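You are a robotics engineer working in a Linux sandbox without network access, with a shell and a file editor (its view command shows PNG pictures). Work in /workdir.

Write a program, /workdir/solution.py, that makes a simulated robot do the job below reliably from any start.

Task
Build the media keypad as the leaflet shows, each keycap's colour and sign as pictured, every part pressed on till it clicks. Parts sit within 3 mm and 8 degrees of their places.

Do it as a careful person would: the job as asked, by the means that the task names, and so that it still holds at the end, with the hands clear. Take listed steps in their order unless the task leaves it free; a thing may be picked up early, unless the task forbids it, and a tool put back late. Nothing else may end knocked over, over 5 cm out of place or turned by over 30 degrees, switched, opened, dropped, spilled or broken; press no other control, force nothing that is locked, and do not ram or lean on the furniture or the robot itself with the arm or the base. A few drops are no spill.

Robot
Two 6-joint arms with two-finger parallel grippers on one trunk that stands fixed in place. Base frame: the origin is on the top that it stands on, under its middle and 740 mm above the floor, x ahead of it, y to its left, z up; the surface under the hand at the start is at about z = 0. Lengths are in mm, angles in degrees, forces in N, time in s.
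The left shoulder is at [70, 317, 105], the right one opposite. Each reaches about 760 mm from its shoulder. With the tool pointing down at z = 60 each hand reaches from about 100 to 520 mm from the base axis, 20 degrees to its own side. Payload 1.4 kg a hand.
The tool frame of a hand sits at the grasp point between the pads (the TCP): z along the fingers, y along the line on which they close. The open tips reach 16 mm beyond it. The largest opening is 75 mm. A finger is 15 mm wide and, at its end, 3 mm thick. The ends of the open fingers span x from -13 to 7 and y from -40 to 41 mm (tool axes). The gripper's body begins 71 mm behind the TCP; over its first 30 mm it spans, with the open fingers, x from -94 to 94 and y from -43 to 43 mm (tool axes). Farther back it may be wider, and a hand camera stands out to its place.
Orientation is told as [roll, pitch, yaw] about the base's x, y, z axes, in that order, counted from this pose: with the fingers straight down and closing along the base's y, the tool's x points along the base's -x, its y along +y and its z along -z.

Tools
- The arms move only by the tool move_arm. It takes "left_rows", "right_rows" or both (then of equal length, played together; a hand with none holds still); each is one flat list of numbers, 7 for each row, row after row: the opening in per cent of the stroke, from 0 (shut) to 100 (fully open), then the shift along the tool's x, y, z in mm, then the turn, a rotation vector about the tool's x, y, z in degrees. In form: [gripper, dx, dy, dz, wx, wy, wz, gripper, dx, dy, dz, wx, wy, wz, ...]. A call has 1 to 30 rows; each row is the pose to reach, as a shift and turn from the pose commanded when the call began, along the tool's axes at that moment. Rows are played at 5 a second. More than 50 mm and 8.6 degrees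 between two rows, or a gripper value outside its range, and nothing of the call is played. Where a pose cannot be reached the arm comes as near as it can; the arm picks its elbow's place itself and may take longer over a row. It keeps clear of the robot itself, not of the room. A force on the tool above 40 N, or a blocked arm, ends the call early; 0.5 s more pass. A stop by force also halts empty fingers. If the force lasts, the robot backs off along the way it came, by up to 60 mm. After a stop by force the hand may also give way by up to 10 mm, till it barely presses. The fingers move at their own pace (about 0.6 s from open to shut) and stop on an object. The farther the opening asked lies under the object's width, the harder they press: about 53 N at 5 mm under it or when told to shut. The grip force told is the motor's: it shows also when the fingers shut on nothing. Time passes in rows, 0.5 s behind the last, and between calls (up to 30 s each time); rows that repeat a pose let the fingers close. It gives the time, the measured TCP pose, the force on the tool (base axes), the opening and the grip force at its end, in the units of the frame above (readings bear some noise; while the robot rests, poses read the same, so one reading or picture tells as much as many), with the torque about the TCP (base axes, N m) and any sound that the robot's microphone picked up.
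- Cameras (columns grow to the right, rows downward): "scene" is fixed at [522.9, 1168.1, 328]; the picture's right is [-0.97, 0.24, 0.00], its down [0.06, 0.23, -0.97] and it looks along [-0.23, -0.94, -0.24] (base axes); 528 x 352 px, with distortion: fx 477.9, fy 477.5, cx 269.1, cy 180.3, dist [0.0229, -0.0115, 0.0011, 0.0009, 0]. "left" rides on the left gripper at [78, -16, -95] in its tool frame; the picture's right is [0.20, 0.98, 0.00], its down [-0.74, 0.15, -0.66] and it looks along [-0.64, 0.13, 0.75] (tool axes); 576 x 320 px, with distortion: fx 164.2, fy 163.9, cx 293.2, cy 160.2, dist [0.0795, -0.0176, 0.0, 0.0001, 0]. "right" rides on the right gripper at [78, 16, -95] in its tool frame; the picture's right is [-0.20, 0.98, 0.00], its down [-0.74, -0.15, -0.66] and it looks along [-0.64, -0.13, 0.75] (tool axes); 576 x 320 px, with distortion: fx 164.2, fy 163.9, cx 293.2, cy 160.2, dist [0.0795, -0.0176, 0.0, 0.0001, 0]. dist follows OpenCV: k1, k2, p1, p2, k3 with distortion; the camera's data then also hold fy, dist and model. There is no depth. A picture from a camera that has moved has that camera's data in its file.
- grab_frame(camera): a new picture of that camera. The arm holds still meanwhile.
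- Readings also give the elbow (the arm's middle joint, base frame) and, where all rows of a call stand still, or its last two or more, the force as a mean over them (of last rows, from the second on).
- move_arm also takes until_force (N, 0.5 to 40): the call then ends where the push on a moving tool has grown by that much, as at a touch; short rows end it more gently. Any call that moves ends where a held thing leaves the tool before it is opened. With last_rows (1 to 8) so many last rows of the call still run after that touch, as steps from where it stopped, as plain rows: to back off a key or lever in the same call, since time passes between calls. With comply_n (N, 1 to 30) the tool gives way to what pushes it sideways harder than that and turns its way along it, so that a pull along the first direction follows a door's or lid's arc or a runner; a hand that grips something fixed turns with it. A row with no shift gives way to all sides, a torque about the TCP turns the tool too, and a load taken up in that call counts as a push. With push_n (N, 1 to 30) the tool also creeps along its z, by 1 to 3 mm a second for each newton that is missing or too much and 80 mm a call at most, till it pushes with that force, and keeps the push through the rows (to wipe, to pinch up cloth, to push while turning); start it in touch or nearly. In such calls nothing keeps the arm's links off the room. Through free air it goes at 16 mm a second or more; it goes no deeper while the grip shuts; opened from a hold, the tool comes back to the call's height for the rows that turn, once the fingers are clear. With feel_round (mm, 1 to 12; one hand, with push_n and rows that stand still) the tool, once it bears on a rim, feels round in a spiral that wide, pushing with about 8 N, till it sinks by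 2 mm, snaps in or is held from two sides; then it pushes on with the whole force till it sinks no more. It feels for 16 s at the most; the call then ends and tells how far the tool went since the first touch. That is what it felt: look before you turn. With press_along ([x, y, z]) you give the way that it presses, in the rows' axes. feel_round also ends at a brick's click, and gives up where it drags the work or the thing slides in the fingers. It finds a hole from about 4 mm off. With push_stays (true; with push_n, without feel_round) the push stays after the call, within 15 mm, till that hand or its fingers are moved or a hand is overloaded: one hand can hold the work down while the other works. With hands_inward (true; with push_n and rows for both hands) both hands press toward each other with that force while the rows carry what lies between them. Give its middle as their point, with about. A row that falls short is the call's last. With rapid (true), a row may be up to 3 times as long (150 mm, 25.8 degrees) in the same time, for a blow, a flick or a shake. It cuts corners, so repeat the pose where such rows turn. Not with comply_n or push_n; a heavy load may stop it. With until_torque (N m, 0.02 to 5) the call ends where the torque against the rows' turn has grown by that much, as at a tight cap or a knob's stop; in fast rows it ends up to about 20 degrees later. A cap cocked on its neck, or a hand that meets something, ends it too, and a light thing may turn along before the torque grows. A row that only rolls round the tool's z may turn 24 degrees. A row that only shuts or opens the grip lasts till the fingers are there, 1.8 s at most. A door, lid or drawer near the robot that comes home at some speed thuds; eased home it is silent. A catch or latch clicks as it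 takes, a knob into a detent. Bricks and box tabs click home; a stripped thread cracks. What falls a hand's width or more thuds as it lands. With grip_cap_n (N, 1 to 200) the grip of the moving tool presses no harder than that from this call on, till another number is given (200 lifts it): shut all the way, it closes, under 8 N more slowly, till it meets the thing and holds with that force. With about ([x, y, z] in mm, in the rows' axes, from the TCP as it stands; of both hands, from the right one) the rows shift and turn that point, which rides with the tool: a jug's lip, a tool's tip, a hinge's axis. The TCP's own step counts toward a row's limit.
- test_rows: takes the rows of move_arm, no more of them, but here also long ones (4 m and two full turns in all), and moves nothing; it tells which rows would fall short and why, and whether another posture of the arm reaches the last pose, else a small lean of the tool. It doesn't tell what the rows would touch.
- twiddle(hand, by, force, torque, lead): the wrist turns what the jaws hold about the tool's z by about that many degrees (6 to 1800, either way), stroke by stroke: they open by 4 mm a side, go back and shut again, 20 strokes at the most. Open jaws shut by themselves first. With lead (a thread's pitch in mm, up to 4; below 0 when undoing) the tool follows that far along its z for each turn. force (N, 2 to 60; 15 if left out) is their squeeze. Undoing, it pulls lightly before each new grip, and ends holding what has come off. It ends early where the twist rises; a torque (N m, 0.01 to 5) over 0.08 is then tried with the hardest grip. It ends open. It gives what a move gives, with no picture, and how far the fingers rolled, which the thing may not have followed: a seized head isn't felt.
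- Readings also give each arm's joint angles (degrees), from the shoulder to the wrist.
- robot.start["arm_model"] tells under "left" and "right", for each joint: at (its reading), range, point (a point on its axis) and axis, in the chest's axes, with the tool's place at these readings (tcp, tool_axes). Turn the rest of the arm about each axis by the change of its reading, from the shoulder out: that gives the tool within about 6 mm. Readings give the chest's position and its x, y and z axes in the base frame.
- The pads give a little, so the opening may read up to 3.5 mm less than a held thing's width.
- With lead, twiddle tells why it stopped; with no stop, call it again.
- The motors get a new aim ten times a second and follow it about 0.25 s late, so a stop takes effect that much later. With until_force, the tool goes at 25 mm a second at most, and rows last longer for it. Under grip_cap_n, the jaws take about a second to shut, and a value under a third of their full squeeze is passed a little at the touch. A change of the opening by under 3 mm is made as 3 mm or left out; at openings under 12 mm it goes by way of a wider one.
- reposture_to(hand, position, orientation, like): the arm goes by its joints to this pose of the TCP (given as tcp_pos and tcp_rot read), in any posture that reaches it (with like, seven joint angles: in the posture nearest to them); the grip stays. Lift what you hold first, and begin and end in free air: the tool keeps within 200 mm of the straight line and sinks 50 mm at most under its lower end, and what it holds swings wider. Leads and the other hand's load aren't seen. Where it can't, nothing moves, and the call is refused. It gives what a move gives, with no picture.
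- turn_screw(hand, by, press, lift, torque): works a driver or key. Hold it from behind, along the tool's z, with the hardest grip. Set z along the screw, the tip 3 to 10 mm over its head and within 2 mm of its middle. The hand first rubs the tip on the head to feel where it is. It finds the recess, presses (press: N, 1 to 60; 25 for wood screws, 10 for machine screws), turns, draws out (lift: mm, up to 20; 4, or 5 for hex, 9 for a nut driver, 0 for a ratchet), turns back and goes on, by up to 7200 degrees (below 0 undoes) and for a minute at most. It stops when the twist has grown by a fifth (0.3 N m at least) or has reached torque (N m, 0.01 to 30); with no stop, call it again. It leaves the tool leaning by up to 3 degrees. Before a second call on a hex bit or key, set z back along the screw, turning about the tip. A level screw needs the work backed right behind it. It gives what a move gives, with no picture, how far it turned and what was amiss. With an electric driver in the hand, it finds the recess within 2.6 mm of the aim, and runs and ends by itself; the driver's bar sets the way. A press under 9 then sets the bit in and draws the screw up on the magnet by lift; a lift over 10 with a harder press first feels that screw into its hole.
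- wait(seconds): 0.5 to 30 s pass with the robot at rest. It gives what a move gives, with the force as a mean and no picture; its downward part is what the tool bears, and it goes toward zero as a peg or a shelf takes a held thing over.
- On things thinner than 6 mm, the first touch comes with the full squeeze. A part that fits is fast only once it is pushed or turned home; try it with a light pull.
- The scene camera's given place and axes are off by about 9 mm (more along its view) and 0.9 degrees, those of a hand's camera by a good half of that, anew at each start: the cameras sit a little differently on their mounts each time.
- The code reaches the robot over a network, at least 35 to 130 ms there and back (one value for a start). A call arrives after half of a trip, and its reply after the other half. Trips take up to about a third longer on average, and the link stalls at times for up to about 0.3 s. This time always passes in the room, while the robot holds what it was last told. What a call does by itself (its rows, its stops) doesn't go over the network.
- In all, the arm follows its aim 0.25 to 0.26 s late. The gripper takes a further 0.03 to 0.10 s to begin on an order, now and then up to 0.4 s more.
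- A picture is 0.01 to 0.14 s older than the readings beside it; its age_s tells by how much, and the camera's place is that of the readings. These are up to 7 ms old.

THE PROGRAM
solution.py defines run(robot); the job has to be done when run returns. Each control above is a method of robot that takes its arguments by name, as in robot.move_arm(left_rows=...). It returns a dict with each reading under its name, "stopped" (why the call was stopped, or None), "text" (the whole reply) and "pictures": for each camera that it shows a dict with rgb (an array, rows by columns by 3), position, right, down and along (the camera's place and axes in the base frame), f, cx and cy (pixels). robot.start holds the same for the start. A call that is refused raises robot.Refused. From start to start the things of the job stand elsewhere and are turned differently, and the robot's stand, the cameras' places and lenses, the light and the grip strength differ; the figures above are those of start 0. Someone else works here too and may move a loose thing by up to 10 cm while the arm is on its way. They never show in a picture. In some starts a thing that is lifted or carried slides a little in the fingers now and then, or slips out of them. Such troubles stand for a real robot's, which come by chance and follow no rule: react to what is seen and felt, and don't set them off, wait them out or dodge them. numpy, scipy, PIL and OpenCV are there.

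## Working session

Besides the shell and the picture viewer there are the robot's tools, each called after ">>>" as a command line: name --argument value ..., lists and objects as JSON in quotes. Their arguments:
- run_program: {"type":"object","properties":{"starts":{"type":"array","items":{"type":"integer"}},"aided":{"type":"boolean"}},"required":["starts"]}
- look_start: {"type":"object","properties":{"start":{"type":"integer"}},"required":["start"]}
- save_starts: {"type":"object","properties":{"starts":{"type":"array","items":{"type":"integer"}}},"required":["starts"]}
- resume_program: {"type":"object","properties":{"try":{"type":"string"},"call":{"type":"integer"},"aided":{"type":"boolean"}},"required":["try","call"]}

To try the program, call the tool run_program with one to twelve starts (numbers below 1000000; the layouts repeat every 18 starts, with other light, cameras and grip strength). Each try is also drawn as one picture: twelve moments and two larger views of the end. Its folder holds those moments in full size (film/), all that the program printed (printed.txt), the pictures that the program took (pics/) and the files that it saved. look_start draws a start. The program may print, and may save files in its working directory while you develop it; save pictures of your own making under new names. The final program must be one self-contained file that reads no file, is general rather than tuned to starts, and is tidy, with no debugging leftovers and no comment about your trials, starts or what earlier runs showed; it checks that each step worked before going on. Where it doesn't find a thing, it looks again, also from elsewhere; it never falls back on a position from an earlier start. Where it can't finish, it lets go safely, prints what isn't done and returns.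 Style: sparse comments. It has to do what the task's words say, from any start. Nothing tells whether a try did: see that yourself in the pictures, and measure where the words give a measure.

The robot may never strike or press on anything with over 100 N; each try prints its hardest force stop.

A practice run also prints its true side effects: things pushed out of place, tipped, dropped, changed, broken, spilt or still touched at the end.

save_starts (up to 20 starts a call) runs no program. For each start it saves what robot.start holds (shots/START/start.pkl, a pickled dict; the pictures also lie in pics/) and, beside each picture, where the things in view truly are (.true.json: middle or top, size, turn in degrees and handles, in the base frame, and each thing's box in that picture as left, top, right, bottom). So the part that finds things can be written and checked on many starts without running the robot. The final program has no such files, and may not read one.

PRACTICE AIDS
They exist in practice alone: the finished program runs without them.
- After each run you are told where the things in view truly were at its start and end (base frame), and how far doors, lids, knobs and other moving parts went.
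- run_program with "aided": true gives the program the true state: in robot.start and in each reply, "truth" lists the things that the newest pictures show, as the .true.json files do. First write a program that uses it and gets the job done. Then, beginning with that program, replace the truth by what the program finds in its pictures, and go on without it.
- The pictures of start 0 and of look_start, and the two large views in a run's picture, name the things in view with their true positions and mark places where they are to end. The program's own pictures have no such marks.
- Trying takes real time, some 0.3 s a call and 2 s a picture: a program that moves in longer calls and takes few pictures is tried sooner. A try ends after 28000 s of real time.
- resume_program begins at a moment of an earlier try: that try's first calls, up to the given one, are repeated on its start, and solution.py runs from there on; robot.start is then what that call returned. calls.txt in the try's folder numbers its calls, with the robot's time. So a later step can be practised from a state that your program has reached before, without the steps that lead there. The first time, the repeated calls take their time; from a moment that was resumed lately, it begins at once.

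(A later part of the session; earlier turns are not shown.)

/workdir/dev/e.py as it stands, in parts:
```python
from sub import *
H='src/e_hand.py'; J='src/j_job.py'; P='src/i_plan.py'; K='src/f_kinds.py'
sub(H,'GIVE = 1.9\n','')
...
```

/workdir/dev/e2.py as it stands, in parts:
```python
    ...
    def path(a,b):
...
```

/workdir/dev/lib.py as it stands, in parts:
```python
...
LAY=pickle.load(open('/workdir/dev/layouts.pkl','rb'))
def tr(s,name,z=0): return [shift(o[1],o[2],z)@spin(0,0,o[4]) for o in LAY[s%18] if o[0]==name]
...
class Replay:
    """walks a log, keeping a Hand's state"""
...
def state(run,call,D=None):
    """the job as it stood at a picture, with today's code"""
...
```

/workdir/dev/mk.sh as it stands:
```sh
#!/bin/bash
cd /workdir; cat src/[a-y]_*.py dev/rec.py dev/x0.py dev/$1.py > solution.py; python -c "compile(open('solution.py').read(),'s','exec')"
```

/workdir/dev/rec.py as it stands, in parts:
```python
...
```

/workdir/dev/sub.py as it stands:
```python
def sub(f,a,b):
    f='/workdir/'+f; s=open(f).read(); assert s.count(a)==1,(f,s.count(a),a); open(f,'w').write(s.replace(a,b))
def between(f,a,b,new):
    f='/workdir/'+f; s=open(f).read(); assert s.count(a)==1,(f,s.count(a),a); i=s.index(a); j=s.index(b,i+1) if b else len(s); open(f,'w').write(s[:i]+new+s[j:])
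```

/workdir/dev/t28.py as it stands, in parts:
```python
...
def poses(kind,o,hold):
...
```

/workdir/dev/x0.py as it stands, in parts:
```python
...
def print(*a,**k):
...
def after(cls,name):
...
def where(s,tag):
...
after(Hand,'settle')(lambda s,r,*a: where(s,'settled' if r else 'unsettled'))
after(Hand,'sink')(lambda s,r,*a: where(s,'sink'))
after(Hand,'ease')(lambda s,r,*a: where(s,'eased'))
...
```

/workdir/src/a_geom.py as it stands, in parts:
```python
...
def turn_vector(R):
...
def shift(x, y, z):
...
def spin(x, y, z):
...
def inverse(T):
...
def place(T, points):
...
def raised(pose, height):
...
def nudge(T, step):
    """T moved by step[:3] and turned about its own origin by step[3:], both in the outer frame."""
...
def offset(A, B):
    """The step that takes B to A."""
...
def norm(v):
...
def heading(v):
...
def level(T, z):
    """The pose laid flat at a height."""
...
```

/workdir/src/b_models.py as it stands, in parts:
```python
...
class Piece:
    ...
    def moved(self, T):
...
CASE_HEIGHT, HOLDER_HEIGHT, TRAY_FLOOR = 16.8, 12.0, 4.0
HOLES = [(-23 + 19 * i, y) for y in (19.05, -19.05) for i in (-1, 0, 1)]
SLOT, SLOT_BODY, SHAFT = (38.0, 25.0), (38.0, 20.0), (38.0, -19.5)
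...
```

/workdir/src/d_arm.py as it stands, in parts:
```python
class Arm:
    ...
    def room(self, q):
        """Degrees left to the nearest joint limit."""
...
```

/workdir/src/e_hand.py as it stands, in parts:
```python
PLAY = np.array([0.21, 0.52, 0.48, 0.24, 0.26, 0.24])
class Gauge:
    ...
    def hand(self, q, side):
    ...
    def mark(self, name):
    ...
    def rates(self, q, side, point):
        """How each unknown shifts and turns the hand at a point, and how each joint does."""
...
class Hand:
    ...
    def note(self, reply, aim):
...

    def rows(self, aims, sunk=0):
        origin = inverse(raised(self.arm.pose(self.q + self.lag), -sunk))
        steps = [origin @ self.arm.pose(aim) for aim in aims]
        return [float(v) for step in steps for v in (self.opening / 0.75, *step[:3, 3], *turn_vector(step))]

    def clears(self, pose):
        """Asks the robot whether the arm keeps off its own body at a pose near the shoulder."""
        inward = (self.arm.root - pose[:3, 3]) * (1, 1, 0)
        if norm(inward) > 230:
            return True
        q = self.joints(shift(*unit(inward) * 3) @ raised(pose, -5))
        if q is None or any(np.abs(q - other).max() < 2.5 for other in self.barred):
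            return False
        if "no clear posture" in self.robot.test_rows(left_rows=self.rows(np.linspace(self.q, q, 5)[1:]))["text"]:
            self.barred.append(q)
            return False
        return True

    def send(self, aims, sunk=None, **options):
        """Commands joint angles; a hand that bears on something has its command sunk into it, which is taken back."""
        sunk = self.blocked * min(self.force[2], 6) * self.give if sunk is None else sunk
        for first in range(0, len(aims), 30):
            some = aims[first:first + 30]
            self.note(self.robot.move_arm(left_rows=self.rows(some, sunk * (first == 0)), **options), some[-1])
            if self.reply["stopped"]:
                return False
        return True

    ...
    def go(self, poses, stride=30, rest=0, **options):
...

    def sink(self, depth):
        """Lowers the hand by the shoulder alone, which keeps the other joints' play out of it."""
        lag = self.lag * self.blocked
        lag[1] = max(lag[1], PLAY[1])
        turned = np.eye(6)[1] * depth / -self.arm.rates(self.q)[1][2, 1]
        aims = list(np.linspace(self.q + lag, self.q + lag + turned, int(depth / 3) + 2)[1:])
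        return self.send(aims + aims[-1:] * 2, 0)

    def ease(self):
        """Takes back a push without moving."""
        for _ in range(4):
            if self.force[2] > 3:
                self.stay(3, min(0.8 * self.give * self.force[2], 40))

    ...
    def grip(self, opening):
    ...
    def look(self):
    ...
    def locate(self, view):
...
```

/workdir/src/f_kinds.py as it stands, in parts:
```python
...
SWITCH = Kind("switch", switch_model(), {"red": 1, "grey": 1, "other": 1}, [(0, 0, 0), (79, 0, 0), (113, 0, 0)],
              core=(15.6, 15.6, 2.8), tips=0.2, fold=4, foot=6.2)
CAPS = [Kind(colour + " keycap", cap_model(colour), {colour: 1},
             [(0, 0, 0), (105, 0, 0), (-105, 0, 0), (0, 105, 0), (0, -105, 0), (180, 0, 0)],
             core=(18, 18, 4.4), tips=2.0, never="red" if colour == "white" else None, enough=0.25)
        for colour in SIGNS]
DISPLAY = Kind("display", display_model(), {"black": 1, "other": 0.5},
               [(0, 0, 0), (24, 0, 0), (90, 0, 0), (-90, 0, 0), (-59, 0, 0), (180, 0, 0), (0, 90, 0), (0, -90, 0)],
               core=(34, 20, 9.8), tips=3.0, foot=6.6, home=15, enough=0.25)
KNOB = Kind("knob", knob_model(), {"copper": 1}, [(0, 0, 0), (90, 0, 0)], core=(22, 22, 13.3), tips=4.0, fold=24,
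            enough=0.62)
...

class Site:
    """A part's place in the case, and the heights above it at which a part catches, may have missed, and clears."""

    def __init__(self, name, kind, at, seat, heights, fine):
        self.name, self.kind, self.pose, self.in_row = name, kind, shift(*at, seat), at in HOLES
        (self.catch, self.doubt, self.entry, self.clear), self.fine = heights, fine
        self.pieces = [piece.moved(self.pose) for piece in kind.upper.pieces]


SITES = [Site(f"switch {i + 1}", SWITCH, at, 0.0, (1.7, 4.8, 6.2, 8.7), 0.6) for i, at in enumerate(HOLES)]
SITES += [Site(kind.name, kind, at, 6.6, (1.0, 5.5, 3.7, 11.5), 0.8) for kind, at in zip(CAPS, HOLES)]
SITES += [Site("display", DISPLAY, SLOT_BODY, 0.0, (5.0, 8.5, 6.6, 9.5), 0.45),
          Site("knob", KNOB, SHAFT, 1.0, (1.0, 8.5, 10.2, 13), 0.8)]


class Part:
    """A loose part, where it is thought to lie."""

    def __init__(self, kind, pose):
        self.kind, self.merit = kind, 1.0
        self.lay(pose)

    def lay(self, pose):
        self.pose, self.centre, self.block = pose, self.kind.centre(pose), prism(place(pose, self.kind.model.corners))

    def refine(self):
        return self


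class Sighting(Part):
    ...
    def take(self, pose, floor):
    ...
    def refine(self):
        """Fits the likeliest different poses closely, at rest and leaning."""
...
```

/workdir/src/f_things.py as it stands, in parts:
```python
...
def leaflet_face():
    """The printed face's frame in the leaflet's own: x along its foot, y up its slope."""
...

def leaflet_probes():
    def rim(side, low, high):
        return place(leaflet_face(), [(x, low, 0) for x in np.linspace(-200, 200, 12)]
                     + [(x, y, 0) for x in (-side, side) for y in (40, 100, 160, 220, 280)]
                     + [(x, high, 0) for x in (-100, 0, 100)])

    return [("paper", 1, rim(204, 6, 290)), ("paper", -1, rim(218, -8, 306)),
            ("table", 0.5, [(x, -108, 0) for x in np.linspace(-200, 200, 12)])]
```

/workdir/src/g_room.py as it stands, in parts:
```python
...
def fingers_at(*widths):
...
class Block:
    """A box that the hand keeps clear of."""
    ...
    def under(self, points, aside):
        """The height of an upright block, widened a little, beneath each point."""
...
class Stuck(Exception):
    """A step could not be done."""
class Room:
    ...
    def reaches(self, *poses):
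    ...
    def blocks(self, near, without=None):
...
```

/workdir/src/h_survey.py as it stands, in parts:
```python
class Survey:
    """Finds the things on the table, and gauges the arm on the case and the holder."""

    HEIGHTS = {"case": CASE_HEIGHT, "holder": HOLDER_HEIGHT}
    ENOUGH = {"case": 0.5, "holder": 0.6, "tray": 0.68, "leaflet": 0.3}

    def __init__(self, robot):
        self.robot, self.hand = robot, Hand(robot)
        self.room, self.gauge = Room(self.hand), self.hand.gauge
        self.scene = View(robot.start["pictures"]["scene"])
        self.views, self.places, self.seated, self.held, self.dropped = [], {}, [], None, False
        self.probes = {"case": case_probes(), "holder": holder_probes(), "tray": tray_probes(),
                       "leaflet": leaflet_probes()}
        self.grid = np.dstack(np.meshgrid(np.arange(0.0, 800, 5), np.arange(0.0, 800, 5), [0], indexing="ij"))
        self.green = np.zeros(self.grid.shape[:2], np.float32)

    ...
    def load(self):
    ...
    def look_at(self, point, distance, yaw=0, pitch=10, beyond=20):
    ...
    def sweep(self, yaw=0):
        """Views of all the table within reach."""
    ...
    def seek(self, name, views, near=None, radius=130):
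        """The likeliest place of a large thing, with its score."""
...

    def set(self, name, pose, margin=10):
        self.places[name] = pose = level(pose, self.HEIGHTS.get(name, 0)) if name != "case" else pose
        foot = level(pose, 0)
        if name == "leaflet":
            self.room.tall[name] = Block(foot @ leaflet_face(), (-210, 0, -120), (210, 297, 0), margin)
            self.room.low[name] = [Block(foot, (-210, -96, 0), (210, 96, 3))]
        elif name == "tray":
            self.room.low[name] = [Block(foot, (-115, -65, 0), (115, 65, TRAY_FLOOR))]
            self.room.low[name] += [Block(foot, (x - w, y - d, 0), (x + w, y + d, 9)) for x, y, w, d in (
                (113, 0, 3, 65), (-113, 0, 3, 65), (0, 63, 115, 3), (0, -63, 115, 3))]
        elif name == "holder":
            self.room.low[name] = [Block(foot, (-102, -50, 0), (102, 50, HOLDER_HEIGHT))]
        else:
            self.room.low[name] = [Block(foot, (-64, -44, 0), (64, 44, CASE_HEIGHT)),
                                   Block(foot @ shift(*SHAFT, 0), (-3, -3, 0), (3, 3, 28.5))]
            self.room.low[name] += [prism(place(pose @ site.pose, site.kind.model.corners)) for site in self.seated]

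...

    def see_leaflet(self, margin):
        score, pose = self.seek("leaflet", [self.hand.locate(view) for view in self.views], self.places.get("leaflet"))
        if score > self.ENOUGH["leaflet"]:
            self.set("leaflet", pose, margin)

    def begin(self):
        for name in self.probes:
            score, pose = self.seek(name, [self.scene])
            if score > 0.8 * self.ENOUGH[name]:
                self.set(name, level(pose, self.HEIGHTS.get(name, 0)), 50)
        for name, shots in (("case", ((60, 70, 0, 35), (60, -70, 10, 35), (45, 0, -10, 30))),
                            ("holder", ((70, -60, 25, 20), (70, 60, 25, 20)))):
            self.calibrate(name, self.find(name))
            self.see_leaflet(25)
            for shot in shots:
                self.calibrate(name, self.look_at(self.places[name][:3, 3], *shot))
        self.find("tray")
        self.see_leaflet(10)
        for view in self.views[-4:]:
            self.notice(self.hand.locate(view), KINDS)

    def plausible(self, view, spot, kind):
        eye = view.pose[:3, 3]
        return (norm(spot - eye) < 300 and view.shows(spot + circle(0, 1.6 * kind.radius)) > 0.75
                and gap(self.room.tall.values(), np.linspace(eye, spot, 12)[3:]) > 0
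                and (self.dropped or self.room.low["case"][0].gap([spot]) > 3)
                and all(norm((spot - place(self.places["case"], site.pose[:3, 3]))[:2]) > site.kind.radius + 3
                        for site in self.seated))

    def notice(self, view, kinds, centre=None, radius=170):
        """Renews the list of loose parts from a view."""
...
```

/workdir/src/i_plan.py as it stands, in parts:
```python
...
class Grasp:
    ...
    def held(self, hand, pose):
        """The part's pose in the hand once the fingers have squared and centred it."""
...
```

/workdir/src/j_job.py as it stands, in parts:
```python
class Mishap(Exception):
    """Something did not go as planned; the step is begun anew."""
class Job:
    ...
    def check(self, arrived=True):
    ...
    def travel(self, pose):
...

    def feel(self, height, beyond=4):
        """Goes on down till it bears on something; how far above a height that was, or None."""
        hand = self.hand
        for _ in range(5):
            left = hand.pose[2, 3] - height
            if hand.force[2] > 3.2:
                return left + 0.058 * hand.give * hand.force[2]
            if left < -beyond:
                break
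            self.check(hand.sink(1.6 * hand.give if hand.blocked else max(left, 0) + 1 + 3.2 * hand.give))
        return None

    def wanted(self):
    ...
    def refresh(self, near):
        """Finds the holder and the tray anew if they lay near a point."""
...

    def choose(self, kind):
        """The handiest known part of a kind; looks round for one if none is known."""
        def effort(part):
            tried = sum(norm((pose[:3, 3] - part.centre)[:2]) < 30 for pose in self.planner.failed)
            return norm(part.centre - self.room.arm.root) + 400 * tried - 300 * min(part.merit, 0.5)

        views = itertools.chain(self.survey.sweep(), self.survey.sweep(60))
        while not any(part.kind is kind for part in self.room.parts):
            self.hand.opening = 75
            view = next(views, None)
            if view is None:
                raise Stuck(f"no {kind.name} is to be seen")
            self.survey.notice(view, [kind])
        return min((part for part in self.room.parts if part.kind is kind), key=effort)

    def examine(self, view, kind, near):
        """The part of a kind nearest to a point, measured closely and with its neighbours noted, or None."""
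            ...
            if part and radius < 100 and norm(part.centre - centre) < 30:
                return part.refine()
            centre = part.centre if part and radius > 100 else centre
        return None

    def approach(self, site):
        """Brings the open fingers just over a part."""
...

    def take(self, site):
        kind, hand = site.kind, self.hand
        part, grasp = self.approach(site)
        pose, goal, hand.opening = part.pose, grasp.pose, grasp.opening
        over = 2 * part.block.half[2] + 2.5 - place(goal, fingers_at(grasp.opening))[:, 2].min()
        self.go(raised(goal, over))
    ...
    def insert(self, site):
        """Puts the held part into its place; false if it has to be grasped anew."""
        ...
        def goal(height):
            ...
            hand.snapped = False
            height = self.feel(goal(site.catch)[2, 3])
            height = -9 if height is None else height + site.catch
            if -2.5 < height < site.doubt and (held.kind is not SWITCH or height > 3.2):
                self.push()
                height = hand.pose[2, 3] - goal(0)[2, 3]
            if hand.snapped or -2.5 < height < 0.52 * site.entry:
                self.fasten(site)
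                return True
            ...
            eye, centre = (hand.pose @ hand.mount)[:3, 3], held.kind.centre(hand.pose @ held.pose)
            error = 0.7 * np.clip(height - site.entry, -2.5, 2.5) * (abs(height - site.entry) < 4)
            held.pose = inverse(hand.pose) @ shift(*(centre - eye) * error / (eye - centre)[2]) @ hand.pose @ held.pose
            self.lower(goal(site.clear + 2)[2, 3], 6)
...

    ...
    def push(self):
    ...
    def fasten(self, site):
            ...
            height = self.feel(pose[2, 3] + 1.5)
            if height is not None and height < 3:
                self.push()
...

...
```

View /workdir/dev/v.png

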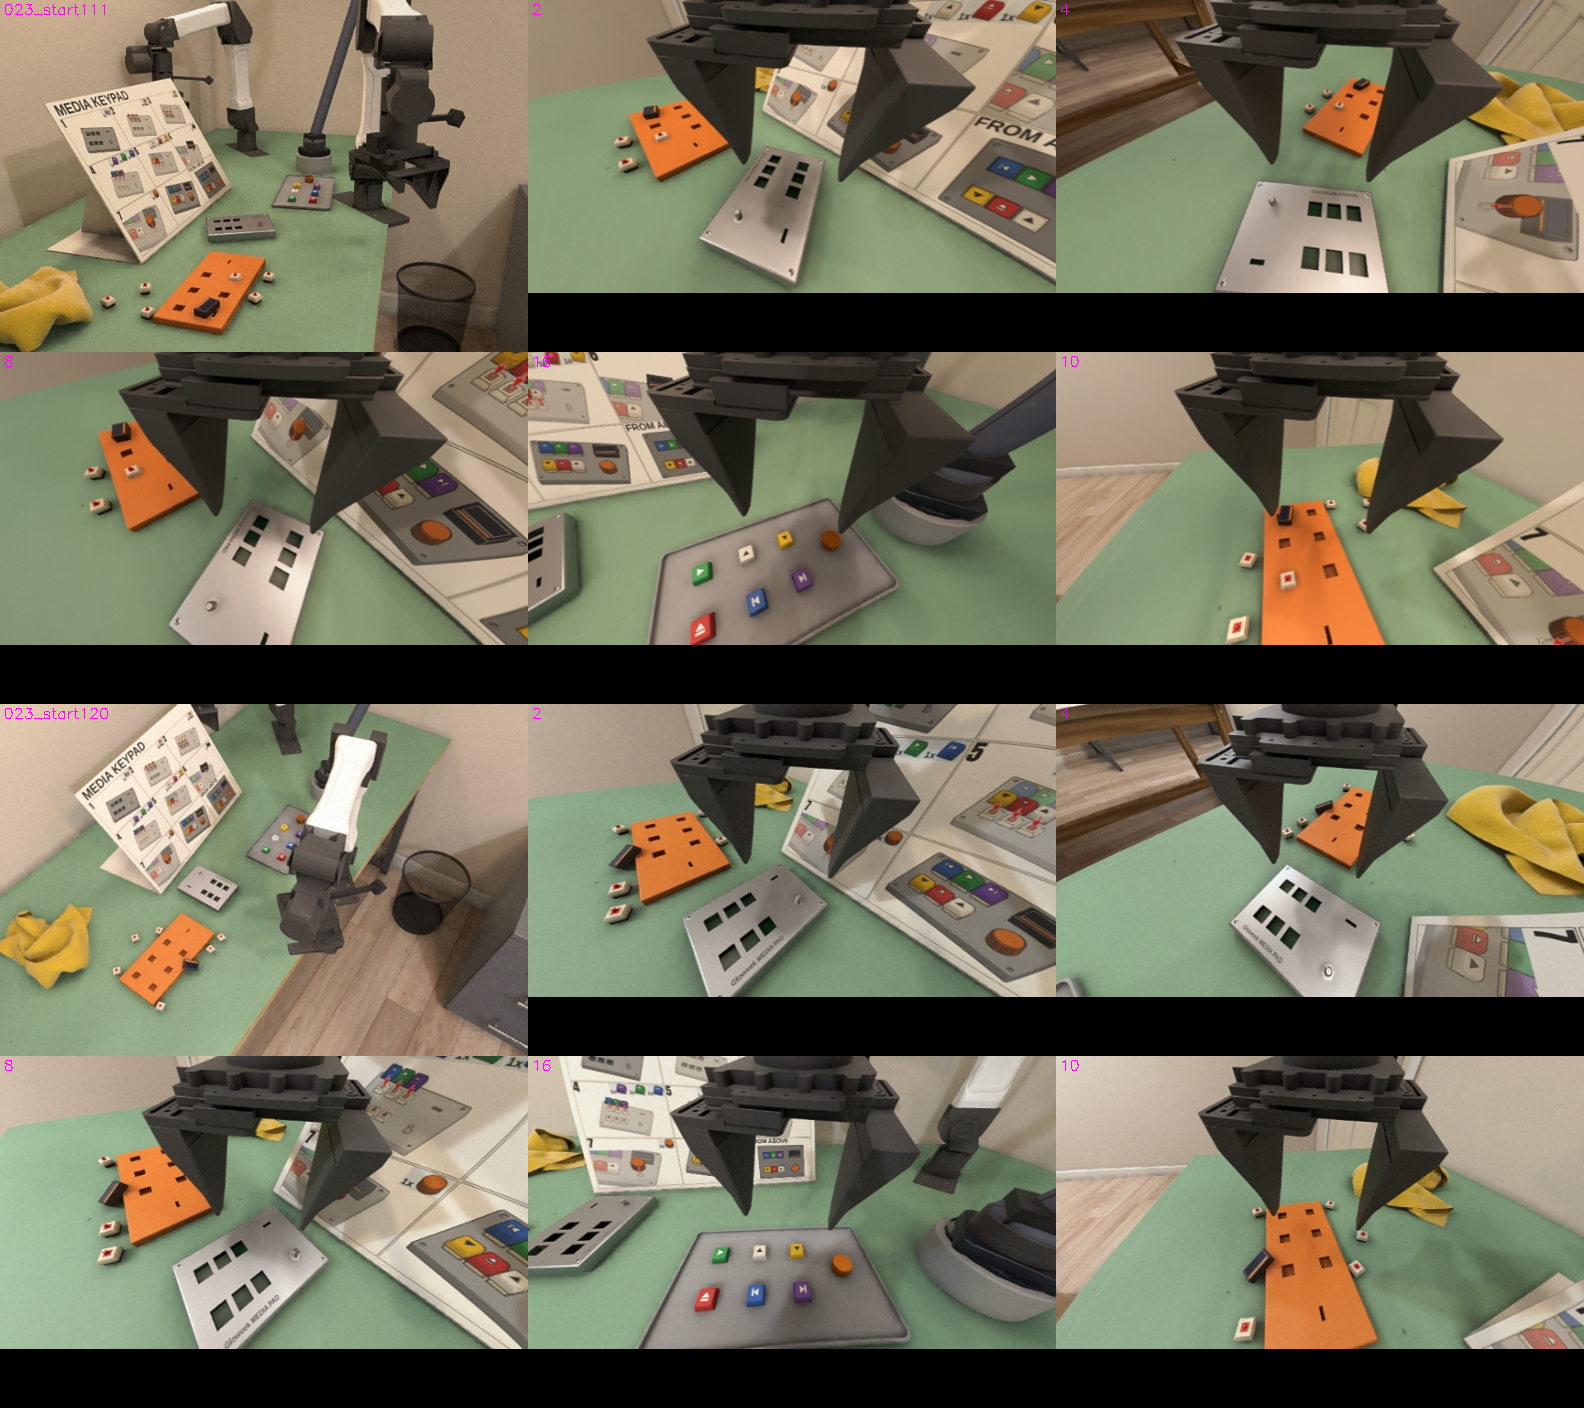

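```bash
cd /workdir/dev; cat > t51.py <<'E'
from lib import *
import glob
LT={}
for s in range(18):
    for o in LAY[s]:
        if 'leafl' in o[0]: LT[s]=(o[1],o[2],o[4])
runs=[d.split('/')[-1] for d in sorted(glob.glob('/workdir/runs/0[12]*')) if os.path.exists(d+'/log.pkl') and d.split('/')[-1]>'015']
for r in runs:
    D=V.load(r); s=int(r.split('start')[1])%18
    for n,k,o in D['log']:
        for t in o.get('truth',[]):
            if 'leafl' in t['name'] and s not in LT: LT[s]=(*t['centre'][:2],t['yaw'])
print(LT); pickle.dump(LT,open('leaf.pkl','wb'))
def new():
    def face(xs,ys): return place(leaflet_face(),[(x,y,0) for x in xs for y in ys])
    along=np.linspace(-200,200,11)
    return [("table",-1,face(along,[7])),("table",1,[(x,-105,0) for x in along]),
            ("table",-1,face((-203,203),(8,25,45,70))),("table",1,face((-217,217),(4,20,40,65))),
            ("paper",0.7,face((-203,203),(100,160,220,280))),("paper",-0.7,face((-218,218),(100,160,220,280)))]
def err(p,s,M=np.eye(4)):
    if s not in LT: return '%s'%np.round([*p[:2,3],heading(p[:3,0])])
    T=inverse(M@shift(*LT[s][:2],0)@spin(0,0,LT[s][2]))@p; return '%4.0f %4.0f %3.0f'%(*T[:2,3],heading(T[:3,0]))
for r in ['019_start12','020_start8','021_start0','022_start3','023_start108','023_start111','023_start113','023_start120']:
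    D=V.load(r); s=int(r.split('start')[1])%18
    calls=[n[0] for n in D['notes'] if n[1]=='state' and n[0]<=19]
    J,_=state(r,calls[-1],D); S=J.survey; vs=[S.hand.locate(state(r,c,D)[1]) for c in calls[:8]]
    M=level(S.gauge.mark('case')@inverse(tr(s,'keypad case',CASE_HEIGHT)[0]),0)
    out=[]
    for pr in (leaflet_probes(),new()):
        S.probes['leaflet']=pr
        a,p=S.seek('leaflet',[S.scene]); b,p1=S.seek('leaflet',vs[:1],p); c,p2=S.seek('leaflet',vs,p)
        out.append('%.2f %s | %.2f %s | %.2f %s'%(a,err(p,s),b,err(p1,s,M),c,err(p2,s,M)))
    print(r[:12].ljust(12),'  ##  '.join(out),flush=True)
E
python t51.py
```

```text
{2: (458.0, 100.0, -126.0), 5: (490.0, 58.0, -124.0), 6: (458.0, 34.0, -142.0), 8: (484.0, 58.0, -140.0), 10: (462.0, 0.0, -137.0), 12: (455.0, 65.0, -127.0), 15: (488.0, 28.0, -132.0), 1: (527.0, 92.0, -121.0), 17: (547.0, 119.0, -130.0), 4: (552.0, 135.0, -137.0), 16: (479.0, -12.0, -134.0), 0: (527.0, 55.0, -131.0), 3: (488.0, 116.0, -136.0)}
019_start12  0.49    8    6   0 | 0.45  -85    4   0 | 0.54   -4    3  -1  ##  0.61    5   -1  -1 | 0.69   -0    6   2 | 0.85   -6    3  -2
020_start8   0.56   -9  -24  -0 | 0.52 -101    3  -1 | 0.61  110   -2  -1  ##  0.70  -14  -29  -2 | 0.66    2   -2  -0 | 0.76    2   -5  -3
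021_start0   0.57   21   19   1 | 0.44   14   -0   2 | 0.46   -6  -19   0  ##  0.68   18   11  -1 | 0.50   96    7   6 | 0.56   -3  -24   0Traceback (most recent call last):
  File "/workdir/dev/t51.py", line 26, in <module>
    J,_=state(r,calls[-1],D); S=J.survey; vs=[S.hand.locate(state(r,c,D)[1]) for c in calls[:8]]
                ~~~~~^^^^
IndexError: list index out of range
```

```bash
cd /workdir/dev; sed -i "s/'022_start3',//" t51.py; python t51.py | tail -n 4
```

```text
023_start108 0.83   -4   -1   1 | 0.40  -83  -19  15 | 0.49   63  -14  -5  ##  0.98   -4   -3   1 | 0.49   62    2   4 | 0.70   -2   -9  -1
023_start111 0.50   18   10  -1 | 0.61  -41    2  -0 | 0.57   -5    1  -0  ##  0.59   12    7  -2 | 0.70  -62   -6  -0 | 0.77    1   -2  -0
023_start113 0.57   35   22   1 | 0.52    0    7   1 | 0.54  109    5   2  ##  0.56   29   19   1 | 0.63  -43   -1  -1 | 0.80   -2   -4  -0
023_start120 0.63    9   26   0 | 0.48  -65    2  -1 | 0.56   58    4   0  ##  0.69   10   18  -1 | 0.71   -7    2  -2 | 0.78    0   -3  -2
```

```bash
cd /workdir/dev; sed -i "s/for pr in (leaflet_probes(),new()):/for pr in (new(),):/; s/S.seek('leaflet',vs\[:1\],p)/S.seek('leaflet',vs[:1]+[S.scene],p)/" t51.py; python t51.py | tail -n 7; cat > t52.py <<'E'
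from lib import *
exec(open('t51.py').read().split("def new():")[1].split("for r in ['019")[0].join(["def new():",""]))
LT=pickle.load(open('leaf.pkl','rb'))
for s in list(range(21))+[36,37,1001]:
    st=pickle.load(open(f'/workdir/shots/{s}/start.pkl','rb')); R=Replay.__new__(Replay); R.start=st; S=Survey(R); S.probes['leaflet']=new()
    a,p=S.seek('leaflet',[S.scene]); print(s,'%.2f'%a,err(p,s%18),end=' | ')
E
python t52.py
```

```text
019_start12  0.61    5   -1  -1 | 0.60    3   -3  -3 | 0.85   -6    3  -2
020_start8   0.70  -14  -29  -2 | 0.56    8  -29  -4 | 0.76    2   -5  -3
021_start0   0.68   18   11  -1 | 0.59   17   10  -3 | 0.56   -3  -24   0
023_start108 0.98   -4   -3   1 | 0.96    9   -7  -0 | 0.70   -2   -9  -1
023_start111 0.59   12    7  -2 | 0.48   15   16  -3 | 0.77    1   -2  -0
023_start113 0.56   29   19   1 | 0.48   33   28  -0 | 0.80   -2   -4  -0
023_start120 0.69   10   18  -1 | 0.56   15   17  -3 | 0.78    0   -3  -2
0 0.68   18   11  -1 | 1 0.92   10   -6  -1 | 2 0.60   13   13  -2 | 3 0.65  -11  -21  -2 | 4 0.72  -19  -46   0 | 5 0.66   -6    0  -2 | 6 0.98   -4  -13   1 | 7 0.93 [ 472.  100. -149.] | 8 0.70  -14  -29  -2 | 9 0.84 [ 522.  125. -130.] | 10 0.60   15    7  -2 | 11 0.97 [ 510.   42. -137.] | 12 0.61    5   -1  -1 | 13 0.64 [ 510.  100. -130.] | 14 0.72 [ 495.  101. -122.] | 15 0.61  -18    5  -2 | 16 0.72  -36  -15   3 | 17 0.65   18    8  -2 | 18 0.98    1  -11   0 | 19 0.67   -8  -10  -2 | 20 0.65  -20    4  -2 | 36 0.89    7   12   0 | 37 0.70   20   38   1 | 1001 0.73 [ 497.   34. -139.] | 
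```

```bash
cd /workdir/dev; cp -r ../src /tmp/src_023; cat > /tmp/p1.py <<'E'
from sub import *
# rows
sub('src/e_hand.py','''        origin = inverse(raised(self.arm.pose(self.q + self.lag), -sunk))
        steps = [origin @ self.arm.pose(aim) for aim in aims]
''','''        poses = [raised(self.arm.pose(self.q + self.lag), -sunk)]
        for aim in aims:
            step = offset(self.arm.pose(aim), poses[-1])
            count = int(max(norm(step[:3]) / 47, norm(step[3:]) / 8)) + 1
            poses += [nudge(poses[-1], step * (i + 1) / count) for i in range(count)]
        steps = [inverse(poses[0]) @ pose for pose in poses[1:]]
''')
sub('src/e_hand.py','''        if "no clear posture" in self.robot.test_rows(left_rows=self.rows(np.linspace(self.q, q, 5)[1:]))["text"]:
''','''        if "no clear posture" in self.robot.test_rows(left_rows=self.rows(np.linspace(self.q, q, 5)[1:], 0, 99))["text"]:
''')
sub('src/e_hand.py','def rows(self, aims, sunk=0):','def rows(self, aims, sunk, stretch=1):')
sub('src/e_hand.py','norm(step[3:]) / 8)) + 1\n            poses','norm(step[3:]) / 8) / stretch) + 1\n            poses')
sub('src/e_hand.py','''        for first in range(0, len(aims), 30):
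            some = aims[first:first + 30]
''','''        for first in range(0, len(aims), 25):
            some = aims[first:first + 25]
''')
between('src/e_hand.py','    def sink(self, depth):','    def ease(self):','''    def sink(self, depth, rolls=(0, 0)):
        """Lowers the hand by the shoulder alone, which keeps the other joints' play out of it; then rolls it."""
        lag = self.lag * self.blocked
        lag[1] = max(lag[1], PLAY[1])
        turned = np.eye(6)[1] * depth / -self.arm.rates(self.q)[1][2, 1]
        aims = list(np.linspace(self.q + lag, self.q + lag + turned, int(depth / 3) + 2)[1:])
        return self.send(aims + [aims[-1] + np.eye(6)[5] * roll for roll in rolls], 0)

    def wiggle(self, force):
        """Rolls to and fro while bearing down, so that a part slides down a chamfer."""
        return self.sink(max(force - self.force[2], 0) * self.give, (3, 3, -3, -3) * 3 + (0, 0, 0))

''')
# leaflet
between('src/f_things.py','def leaflet_probes():',None,'''def leaflet_probes():
    def face(xs, ys):
        return place(leaflet_face(), [(x, y, 0) for x in xs for y in ys])

    foot, low, high = np.linspace(-200, 200, 11), (6, 22, 42, 68), (100, 160, 220, 280)
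    return [("table", -1, face(foot, [7])), ("table", 1, [(x, -105, 0) for x in foot]),
            ("table", -1, face((-203, 203), low)), ("table", 1, face((-217, 217), low)),
            ("paper", 0.7, face((-203, 203), high)), ("paper", -0.7, face((-218, 218), high))]


''')
sub('src/h_survey.py','Block(foot @ leaflet_face(), (-210, 0, -120), (210, 297, 0), margin)','Block(foot @ leaflet_face(), (-200 - margin, 0, -120), (200 + margin, 297, 0), margin)')
sub('src/h_survey.py','def set(self, name, pose, margin=10):','def set(self, name, pose, margin=14):')
sub('src/h_survey.py','"leaflet": 0.3}','"leaflet": 0.45}')
between('src/h_survey.py','    def see_leaflet(self, margin):','    def begin(self):','''    def see_leaflet(self, margin):
        """Measures the leaflet in the hand's views; a few of them may not show its ends."""
        before = self.places.get("leaflet")
        score, pose = self.seek("leaflet", [self.hand.locate(view) for view in self.views], before, 80)
        if score > self.ENOUGH["leaflet"]:
            along = 0 if before is None or len(self.views) > 7 else place(inverse(pose), before[:3, 3])[0]
            self.set("leaflet", pose @ shift(along, 0, 0), margin)

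''')
sub('src/h_survey.py','self.see_leaflet(10)','self.see_leaflet(14)')
sub('src/h_survey.py','self.see_leaflet(25)','self.see_leaflet(28)')
# false sightings
sub('src/h_survey.py','''        self.views, self.places, self.seated, self.held, self.dropped = [], {}, [], None, False
''','''        self.views, self.places, self.seated, self.mistaken = [], {}, [], []
        self.held, self.dropped = None, False
''')
sub('src/h_survey.py','''                and (self.dropped or self''','''                and all(part.kind is not kind or norm((spot - part.centre)[:2]) > 16 for part in self.mistaken)
                and (self.dropped or self''')
between('src/j_job.py','    def choose(self, kind):','    def examine(','''    def hunt(self, kind):
        """Looks over the table till a part of a kind is seen."""
        self.hand.opening = 75
        for yaw in (0, 60, -60):
            for view in self.survey.sweep(yaw):
                if any(part.kind is kind for part in self.survey.notice(view, self.wanted())):
                    return
            self.survey.mistaken, self.survey.dropped = [], True
        raise Stuck(f"no {kind.name} is to be seen")

    def choose(self, kind):
        """The handiest part of a kind."""
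        def effort(part):
            tried = sum(norm((pose[:3, 3] - part.centre)[:2]) < 30 for pose in self.planner.failed)
            return norm(part.centre - self.room.arm.root) + 400 * tried - 300 * min(part.merit, 0.5)

        if not any(part.kind is kind for part in self.room.parts):
            self.hunt(kind)
        return min((part for part in self.room.parts if part.kind is kind), key=effort)

''')
sub('src/j_job.py','''                return part.refine()
''','''                return part if part.refine().merit > 0.08 else None
''')
between('src/j_job.py','    def approach(self, site):','    def take(self, site):','''    def hover(self, grasp):
        """Brings the open fingers over a grasp, high enough for the camera to look down on the part."""
        hand, point = self.hand, grasp.core[:3, 3]
        hand.opening = max(grasp.opening, 56)
        self.travel(grasp.pose)
        tips, eye = place(grasp.pose, fingers_at(grasp.opening, hand.opening)), (grasp.pose @ hand.mount)[:3, 3] - point
        clear = max([24] + [block.under(tips, 15).max() for block in self.room.blocks(point)]) + 4 - tips[:, 2].min()
        heights = np.linspace(max(0.68 * norm(eye[:2]) - eye[2], clear), clear, 4)
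        self.go(raised(grasp.pose, next((h for h in heights if self.room.reaches(raised(grasp.pose, h))), clear)), rest=1)

    def approach(self, site):
        """Measures a part from close by, and brings the fingers over it."""
        part = known = self.choose(site.kind).refine()
        over, steady, yaws = None, False, [50, 0]
        for looks in range(6):
            grasp = part and self.planner.grasp(site, part.pose, part, like=over)
            if grasp:
                step = offset(grasp.pose, over.pose) if over else np.full(6, 99)
                if norm(step[:2]) < 8 and norm(step[3:]) < 15:
                    return part, grasp
                self.hover(grasp)
                if steady and looks > 1:
                    return part, grasp
                view = self.survey.look()
            elif yaws:
                self.hand.opening = 75
                view = self.survey.look_at(known.centre, 55, yaws.pop(), 10, 30)
            else:
                break
            over, part = grasp, self.examine(view, site.kind, known.centre)
            steady, known = part and norm(part.centre - known.centre) < 7, part or known
        if part:
            self.planner.failed.append(part.pose)
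        else:
            self.room.parts = [other for other in self.room.parts if other is not known]
            self.survey.mistaken.append(known)
        self.refresh(known.centre)
        raise Mishap("no way to grasp it" if part else "it is not where it was")

''')
sub('src/j_job.py','''        pose, goal, hand.opening = part.pose, grasp.pose, grasp.opening
''','''        pose, goal = part.pose, grasp.pose
        hand.grip(grasp.opening)
''')
sub('src/j_job.py','''    def feel(self, height, beyond=4):''','''    def bearing(self, height):
        """How far above a height the hand bears on something, allowing for the arm's unread bending."""
        return self.hand.pose[2, 3] - height + 0.058 * self.hand.give * self.hand.force[2]

    def feel(self, height, beyond=4):''')
sub('src/j_job.py','return left + 0.058 * hand.give * hand.force[2]','return self.bearing(height)')
sub('src/j_job.py','''            height = self.feel(goal(site.catch)[2, 3])
            height = -9 if height is None else height + site.catch
            if -2.5 < height < site.doubt and (held.kind is not SWITCH or height > 3.2):
                self.push()
                height = hand.pose[2, 3] - goal(0)[2, 3]
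            if hand.snapped or -2.5 < height < 0.52 * site.entry:
''','''            seated = goal(0)[2, 3]
            height = -9 if self.feel(seated + site.catch, 6) is None else self.bearing(seated)
            if height > site.inside:
                self.check(hand.wiggle(9))
                height = self.bearing(seated)
            if -5 < height < site.doubt and held.kind is not SWITCH:
                self.push()
                height = self.bearing(seated)
            if hand.snapped or -5 < height < site.inside:
''')
sub('src/j_job.py','''            error = 0.7 * np.clip(height - site.entry, -2.5, 2.5) * (abs(height - site.entry) < 4)
''','''            error = height - site.entry - 1
            error = 0.7 * np.sign(error) * np.clip(abs(error) - 1, 0, 2.5) * (abs(error) < 5)
''')
sub('src/j_job.py','if height is not None and height < 3:','if height is not None and height < 4:')
between('src/f_kinds.py','class Site:','class Part:','''class Site:
    """A part's place in the case, with heights above it: where the part catches, below which it is surely inside,
    above which it has surely missed, where it meets the rim, and where it clears its neighbours."""

    def __init__(self, name, kind, at, seat, heights, fine):
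        self.name, self.kind, self.pose, self.in_row = name, kind, shift(*at, seat), at in HOLES
        (self.catch, self.inside, self.doubt, self.entry, self.clear), self.fine = heights, fine
        self.pieces = [piece.moved(self.pose) for piece in kind.upper.pieces]


SITES = [Site(f"switch {i + 1}", SWITCH, at, 0.0, (1.7, 4.2, 4.2, 6.2, 8.7), 0.6) for i, at in enumerate(HOLES)]
SITES += [Site(kind.name, kind, at, 6.6, (1.0, 2.8, 5.5, 3.7, 11.5), 0.8) for kind, at in zip(CAPS, HOLES)]
SITES += [Site("display", DISPLAY, SLOT_BODY, 0.0, (5.0, 3.4, 9.0, 6.6, 9.5), 0.45),
          Site("knob", KNOB, SHAFT, 1.0, (1.0, 5.3, 8.5, 10.2, 13), 0.8)]


''')
E
python /tmp/p1.py; python - <<'E'
import sys; sys.path.insert(0,'/workdir/dev')
from sub import *
sub('dev/x0.py',"after(Hand,'sink')(lambda s,r,*a: where(s,'sink'))","after(Hand,'sink')(lambda s,r,*a: where(s,'wiggled' if len(a)>1 else 'sink'))")
E
./mk.sh f1; tail -5 ../src/f_things.py; head -5 ../src/g_room.py
```

```text
                     + [(x, y, 0) for x in (-side, side) for y in (40, 100, 160, 220, 280)]
                     + [(x, high, 0) for x in (-100, 0, 100)])

    return [("paper", 1, rim(204, 6, 290)), ("paper", -1, rim(218, -8, 306)),
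            ("table", 0.5, [(x, -108, 0) for x in np.linspace(-200, 200, 12)])]
def finger_points():
    """One finger's surface, with y counted outward from its pad."""
    points = []
    for z in (16.8, 13, 10, 7, 4, 0, -5, -12, -20, -30, -42, -52):
        back, front, inner, outer, rear = (np.interp(z, FINGER[:, 0], column) for column in FINGER.T[1:])Traceback (most recent call last):
  File "/tmp/p1.py", line 1, in <module>
    from sub import *
ModuleNotFoundError: No module named 'sub'
```

```bash
cd /workdir/dev; python - <<'E'
s=open('/tmp/p1.py').read()
i=s.index("# rows"); j=s.index("between('src/e_hand.py','    def sink(")
new='''between('src/e_hand.py','    def rows(self, aims','    def clears(',"""    def rows(self, poses):
        steps = [inverse(poses[0]) @ pose for pose in poses[1:]]
        return [float(v) for step in steps for v in (self.opening / 0.75, *step[:3, 3], *turn_vector(step))]

""")
sub('src/e_hand.py',"""        if "no clear posture" in self.robot.test_rows(left_rows=self.rows(np.linspace(self.q, q, 5)[1:]))["text"]:
""","""        rows = self.rows([self.arm.pose(between) for between in np.linspace(self.q + self.lag, q, 5)])
        if "no clear posture" in self.robot.test_rows(left_rows=rows)["text"]:
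""")
between('src/e_hand.py','        for first in range(0, len(aims), 30):','            if self.reply["stopped"]',"""        for first in range(0, len(aims), 24):
            poses = [raised(self.arm.pose(self.q + self.lag), -sunk * (first == 0))]
            for aim in aims[first:first + 24]:
                step = offset(self.arm.pose(aim), poses[-1])
                count = int(max(norm(step[:3]) / 47, norm(step[3:]) / 8)) + 1
                poses += [nudge(poses[-1], step * (i + 1) / count) for i in range(count)]
            self.note(self.robot.move_arm(left_rows=self.rows(poses), **options), aim)
""")
'''
open('/tmp/p1.py','w').write("import sys; sys.path.insert(0,'/workdir/dev')\n"+s[:i]+new+s[j:])
E
python /tmp/p1.py && ./mk.sh f1; cat t28.py | head -40; nproc
```

```text
from lib import *
# planner on all layouts from truth
class Fake:
    start=V.load('016_start2')['start']
TN={k.name:k.name for k in CAPS}; TN.update(switch='key switch',display='display module',knob='copper knob')
class P0: pass
def poses(kind,o,hold):
    x,y,z,yaw,t=o[1:]; c=np.array([x,y,z],float)
    if t==0: Rs=[spin(0,0,yaw)]
    elif kind is DISPLAY and z==6: Rs=[spin(0,0,yaw)@spin(24,0,0)]
    elif t>70: Rs=[spin(0,0,yaw)@spin(s*t,0,0) for s in (1,-1)]+([spin(0,0,yaw+90)@spin(t,0,0)] if kind is SWITCH else [])
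    else:
        l=place(inverse(hold),c); n=hold[:3,:3]@unit(np.maximum(np.abs(l)-(102,50,99),0)*np.sign(l)) if np.any(np.abs(l[:2])>(102,50)) else X
        Rs=[frame(turn(np.cross(Z,n)*t*s))@spin(0,0,yaw) for s in ((1,-1) if kind is SWITCH else (1,))]
    out=[]
    for R in Rs:
        T=shift(*c-kind.centre(R))@R
        if z==14 and kind.foot: T[2,3]=12
        else: T[2,3]+=(4 if kind not in (SWITCH,DISPLAY) else 0)-kind.bottom(T)
        out.append(T)
    return out
HOLDS={1:(512,509,-144),5:(527,499,-123),11:(530,502,-135),4:(529,519,-134),9:(518,470,-121)}
for s in range(18)[int(sys.argv[1])::2]:
    S=Survey(Fake); PL=Planner(S); S.green[:,:120]=1
    hx,hy,ha=HOLDS.get(s,(495,467,-135)); hold=shift(hx,hy,0)@spin(0,0,ha)
    S.set('case',tr(s,'keypad case',CASE_HEIGHT)[0]); S.set('holder',hold); S.set('tray',tr(s,'keycap tray')[0]); S.set('leaflet',(tr(s,'keypad leaflet')+[shift(470,60,0)@spin(0,0,-130)])[0])
    for kind in KINDS:
        for o in LAY[s]:
            if o[0]==TN[kind.name]:
                p=P0(); p.kind=kind; p.poses=poses(kind,o,hold); p.o=o; p.block=prism(place(p.poses[0],kind.model.corners)); S.room.parts.append(p)
    print('layout',s,flush=True)
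    for p in list(S.room.parts):
        site=[x for x in SITES if x.kind is p.kind][0]
        for pose in p.poses:
            t0=time.time(); txt=''; part=p
            for step in range(4):
                g=PL.grasp(site,pose,part)
                if g is None: txt+=' NONE'; break
                H=g.held(g.pose,pose); d=g.skew<3 and PL.insertion(site,H) is not None
                txt+=' [c%.1f p%d sk%d o%d cov%d dr%s]'%(g.cost,g.pitch,g.skew,g.opening,g.cover(),'%.1f'%g.drop if g.drop is not None else '-')
2
```

```bash
cd /workdir/dev; python - <<'E'
from sub import *
sub('src/j_job.py','''[other for other in self.room.parts if other is not known]''','''[other for other in self.room.parts
                               if other.kind is not known.kind or norm((other.centre - known.centre)[:2]) > 15]''')
E
./mk.sh f1
```

```text
(no output)
```

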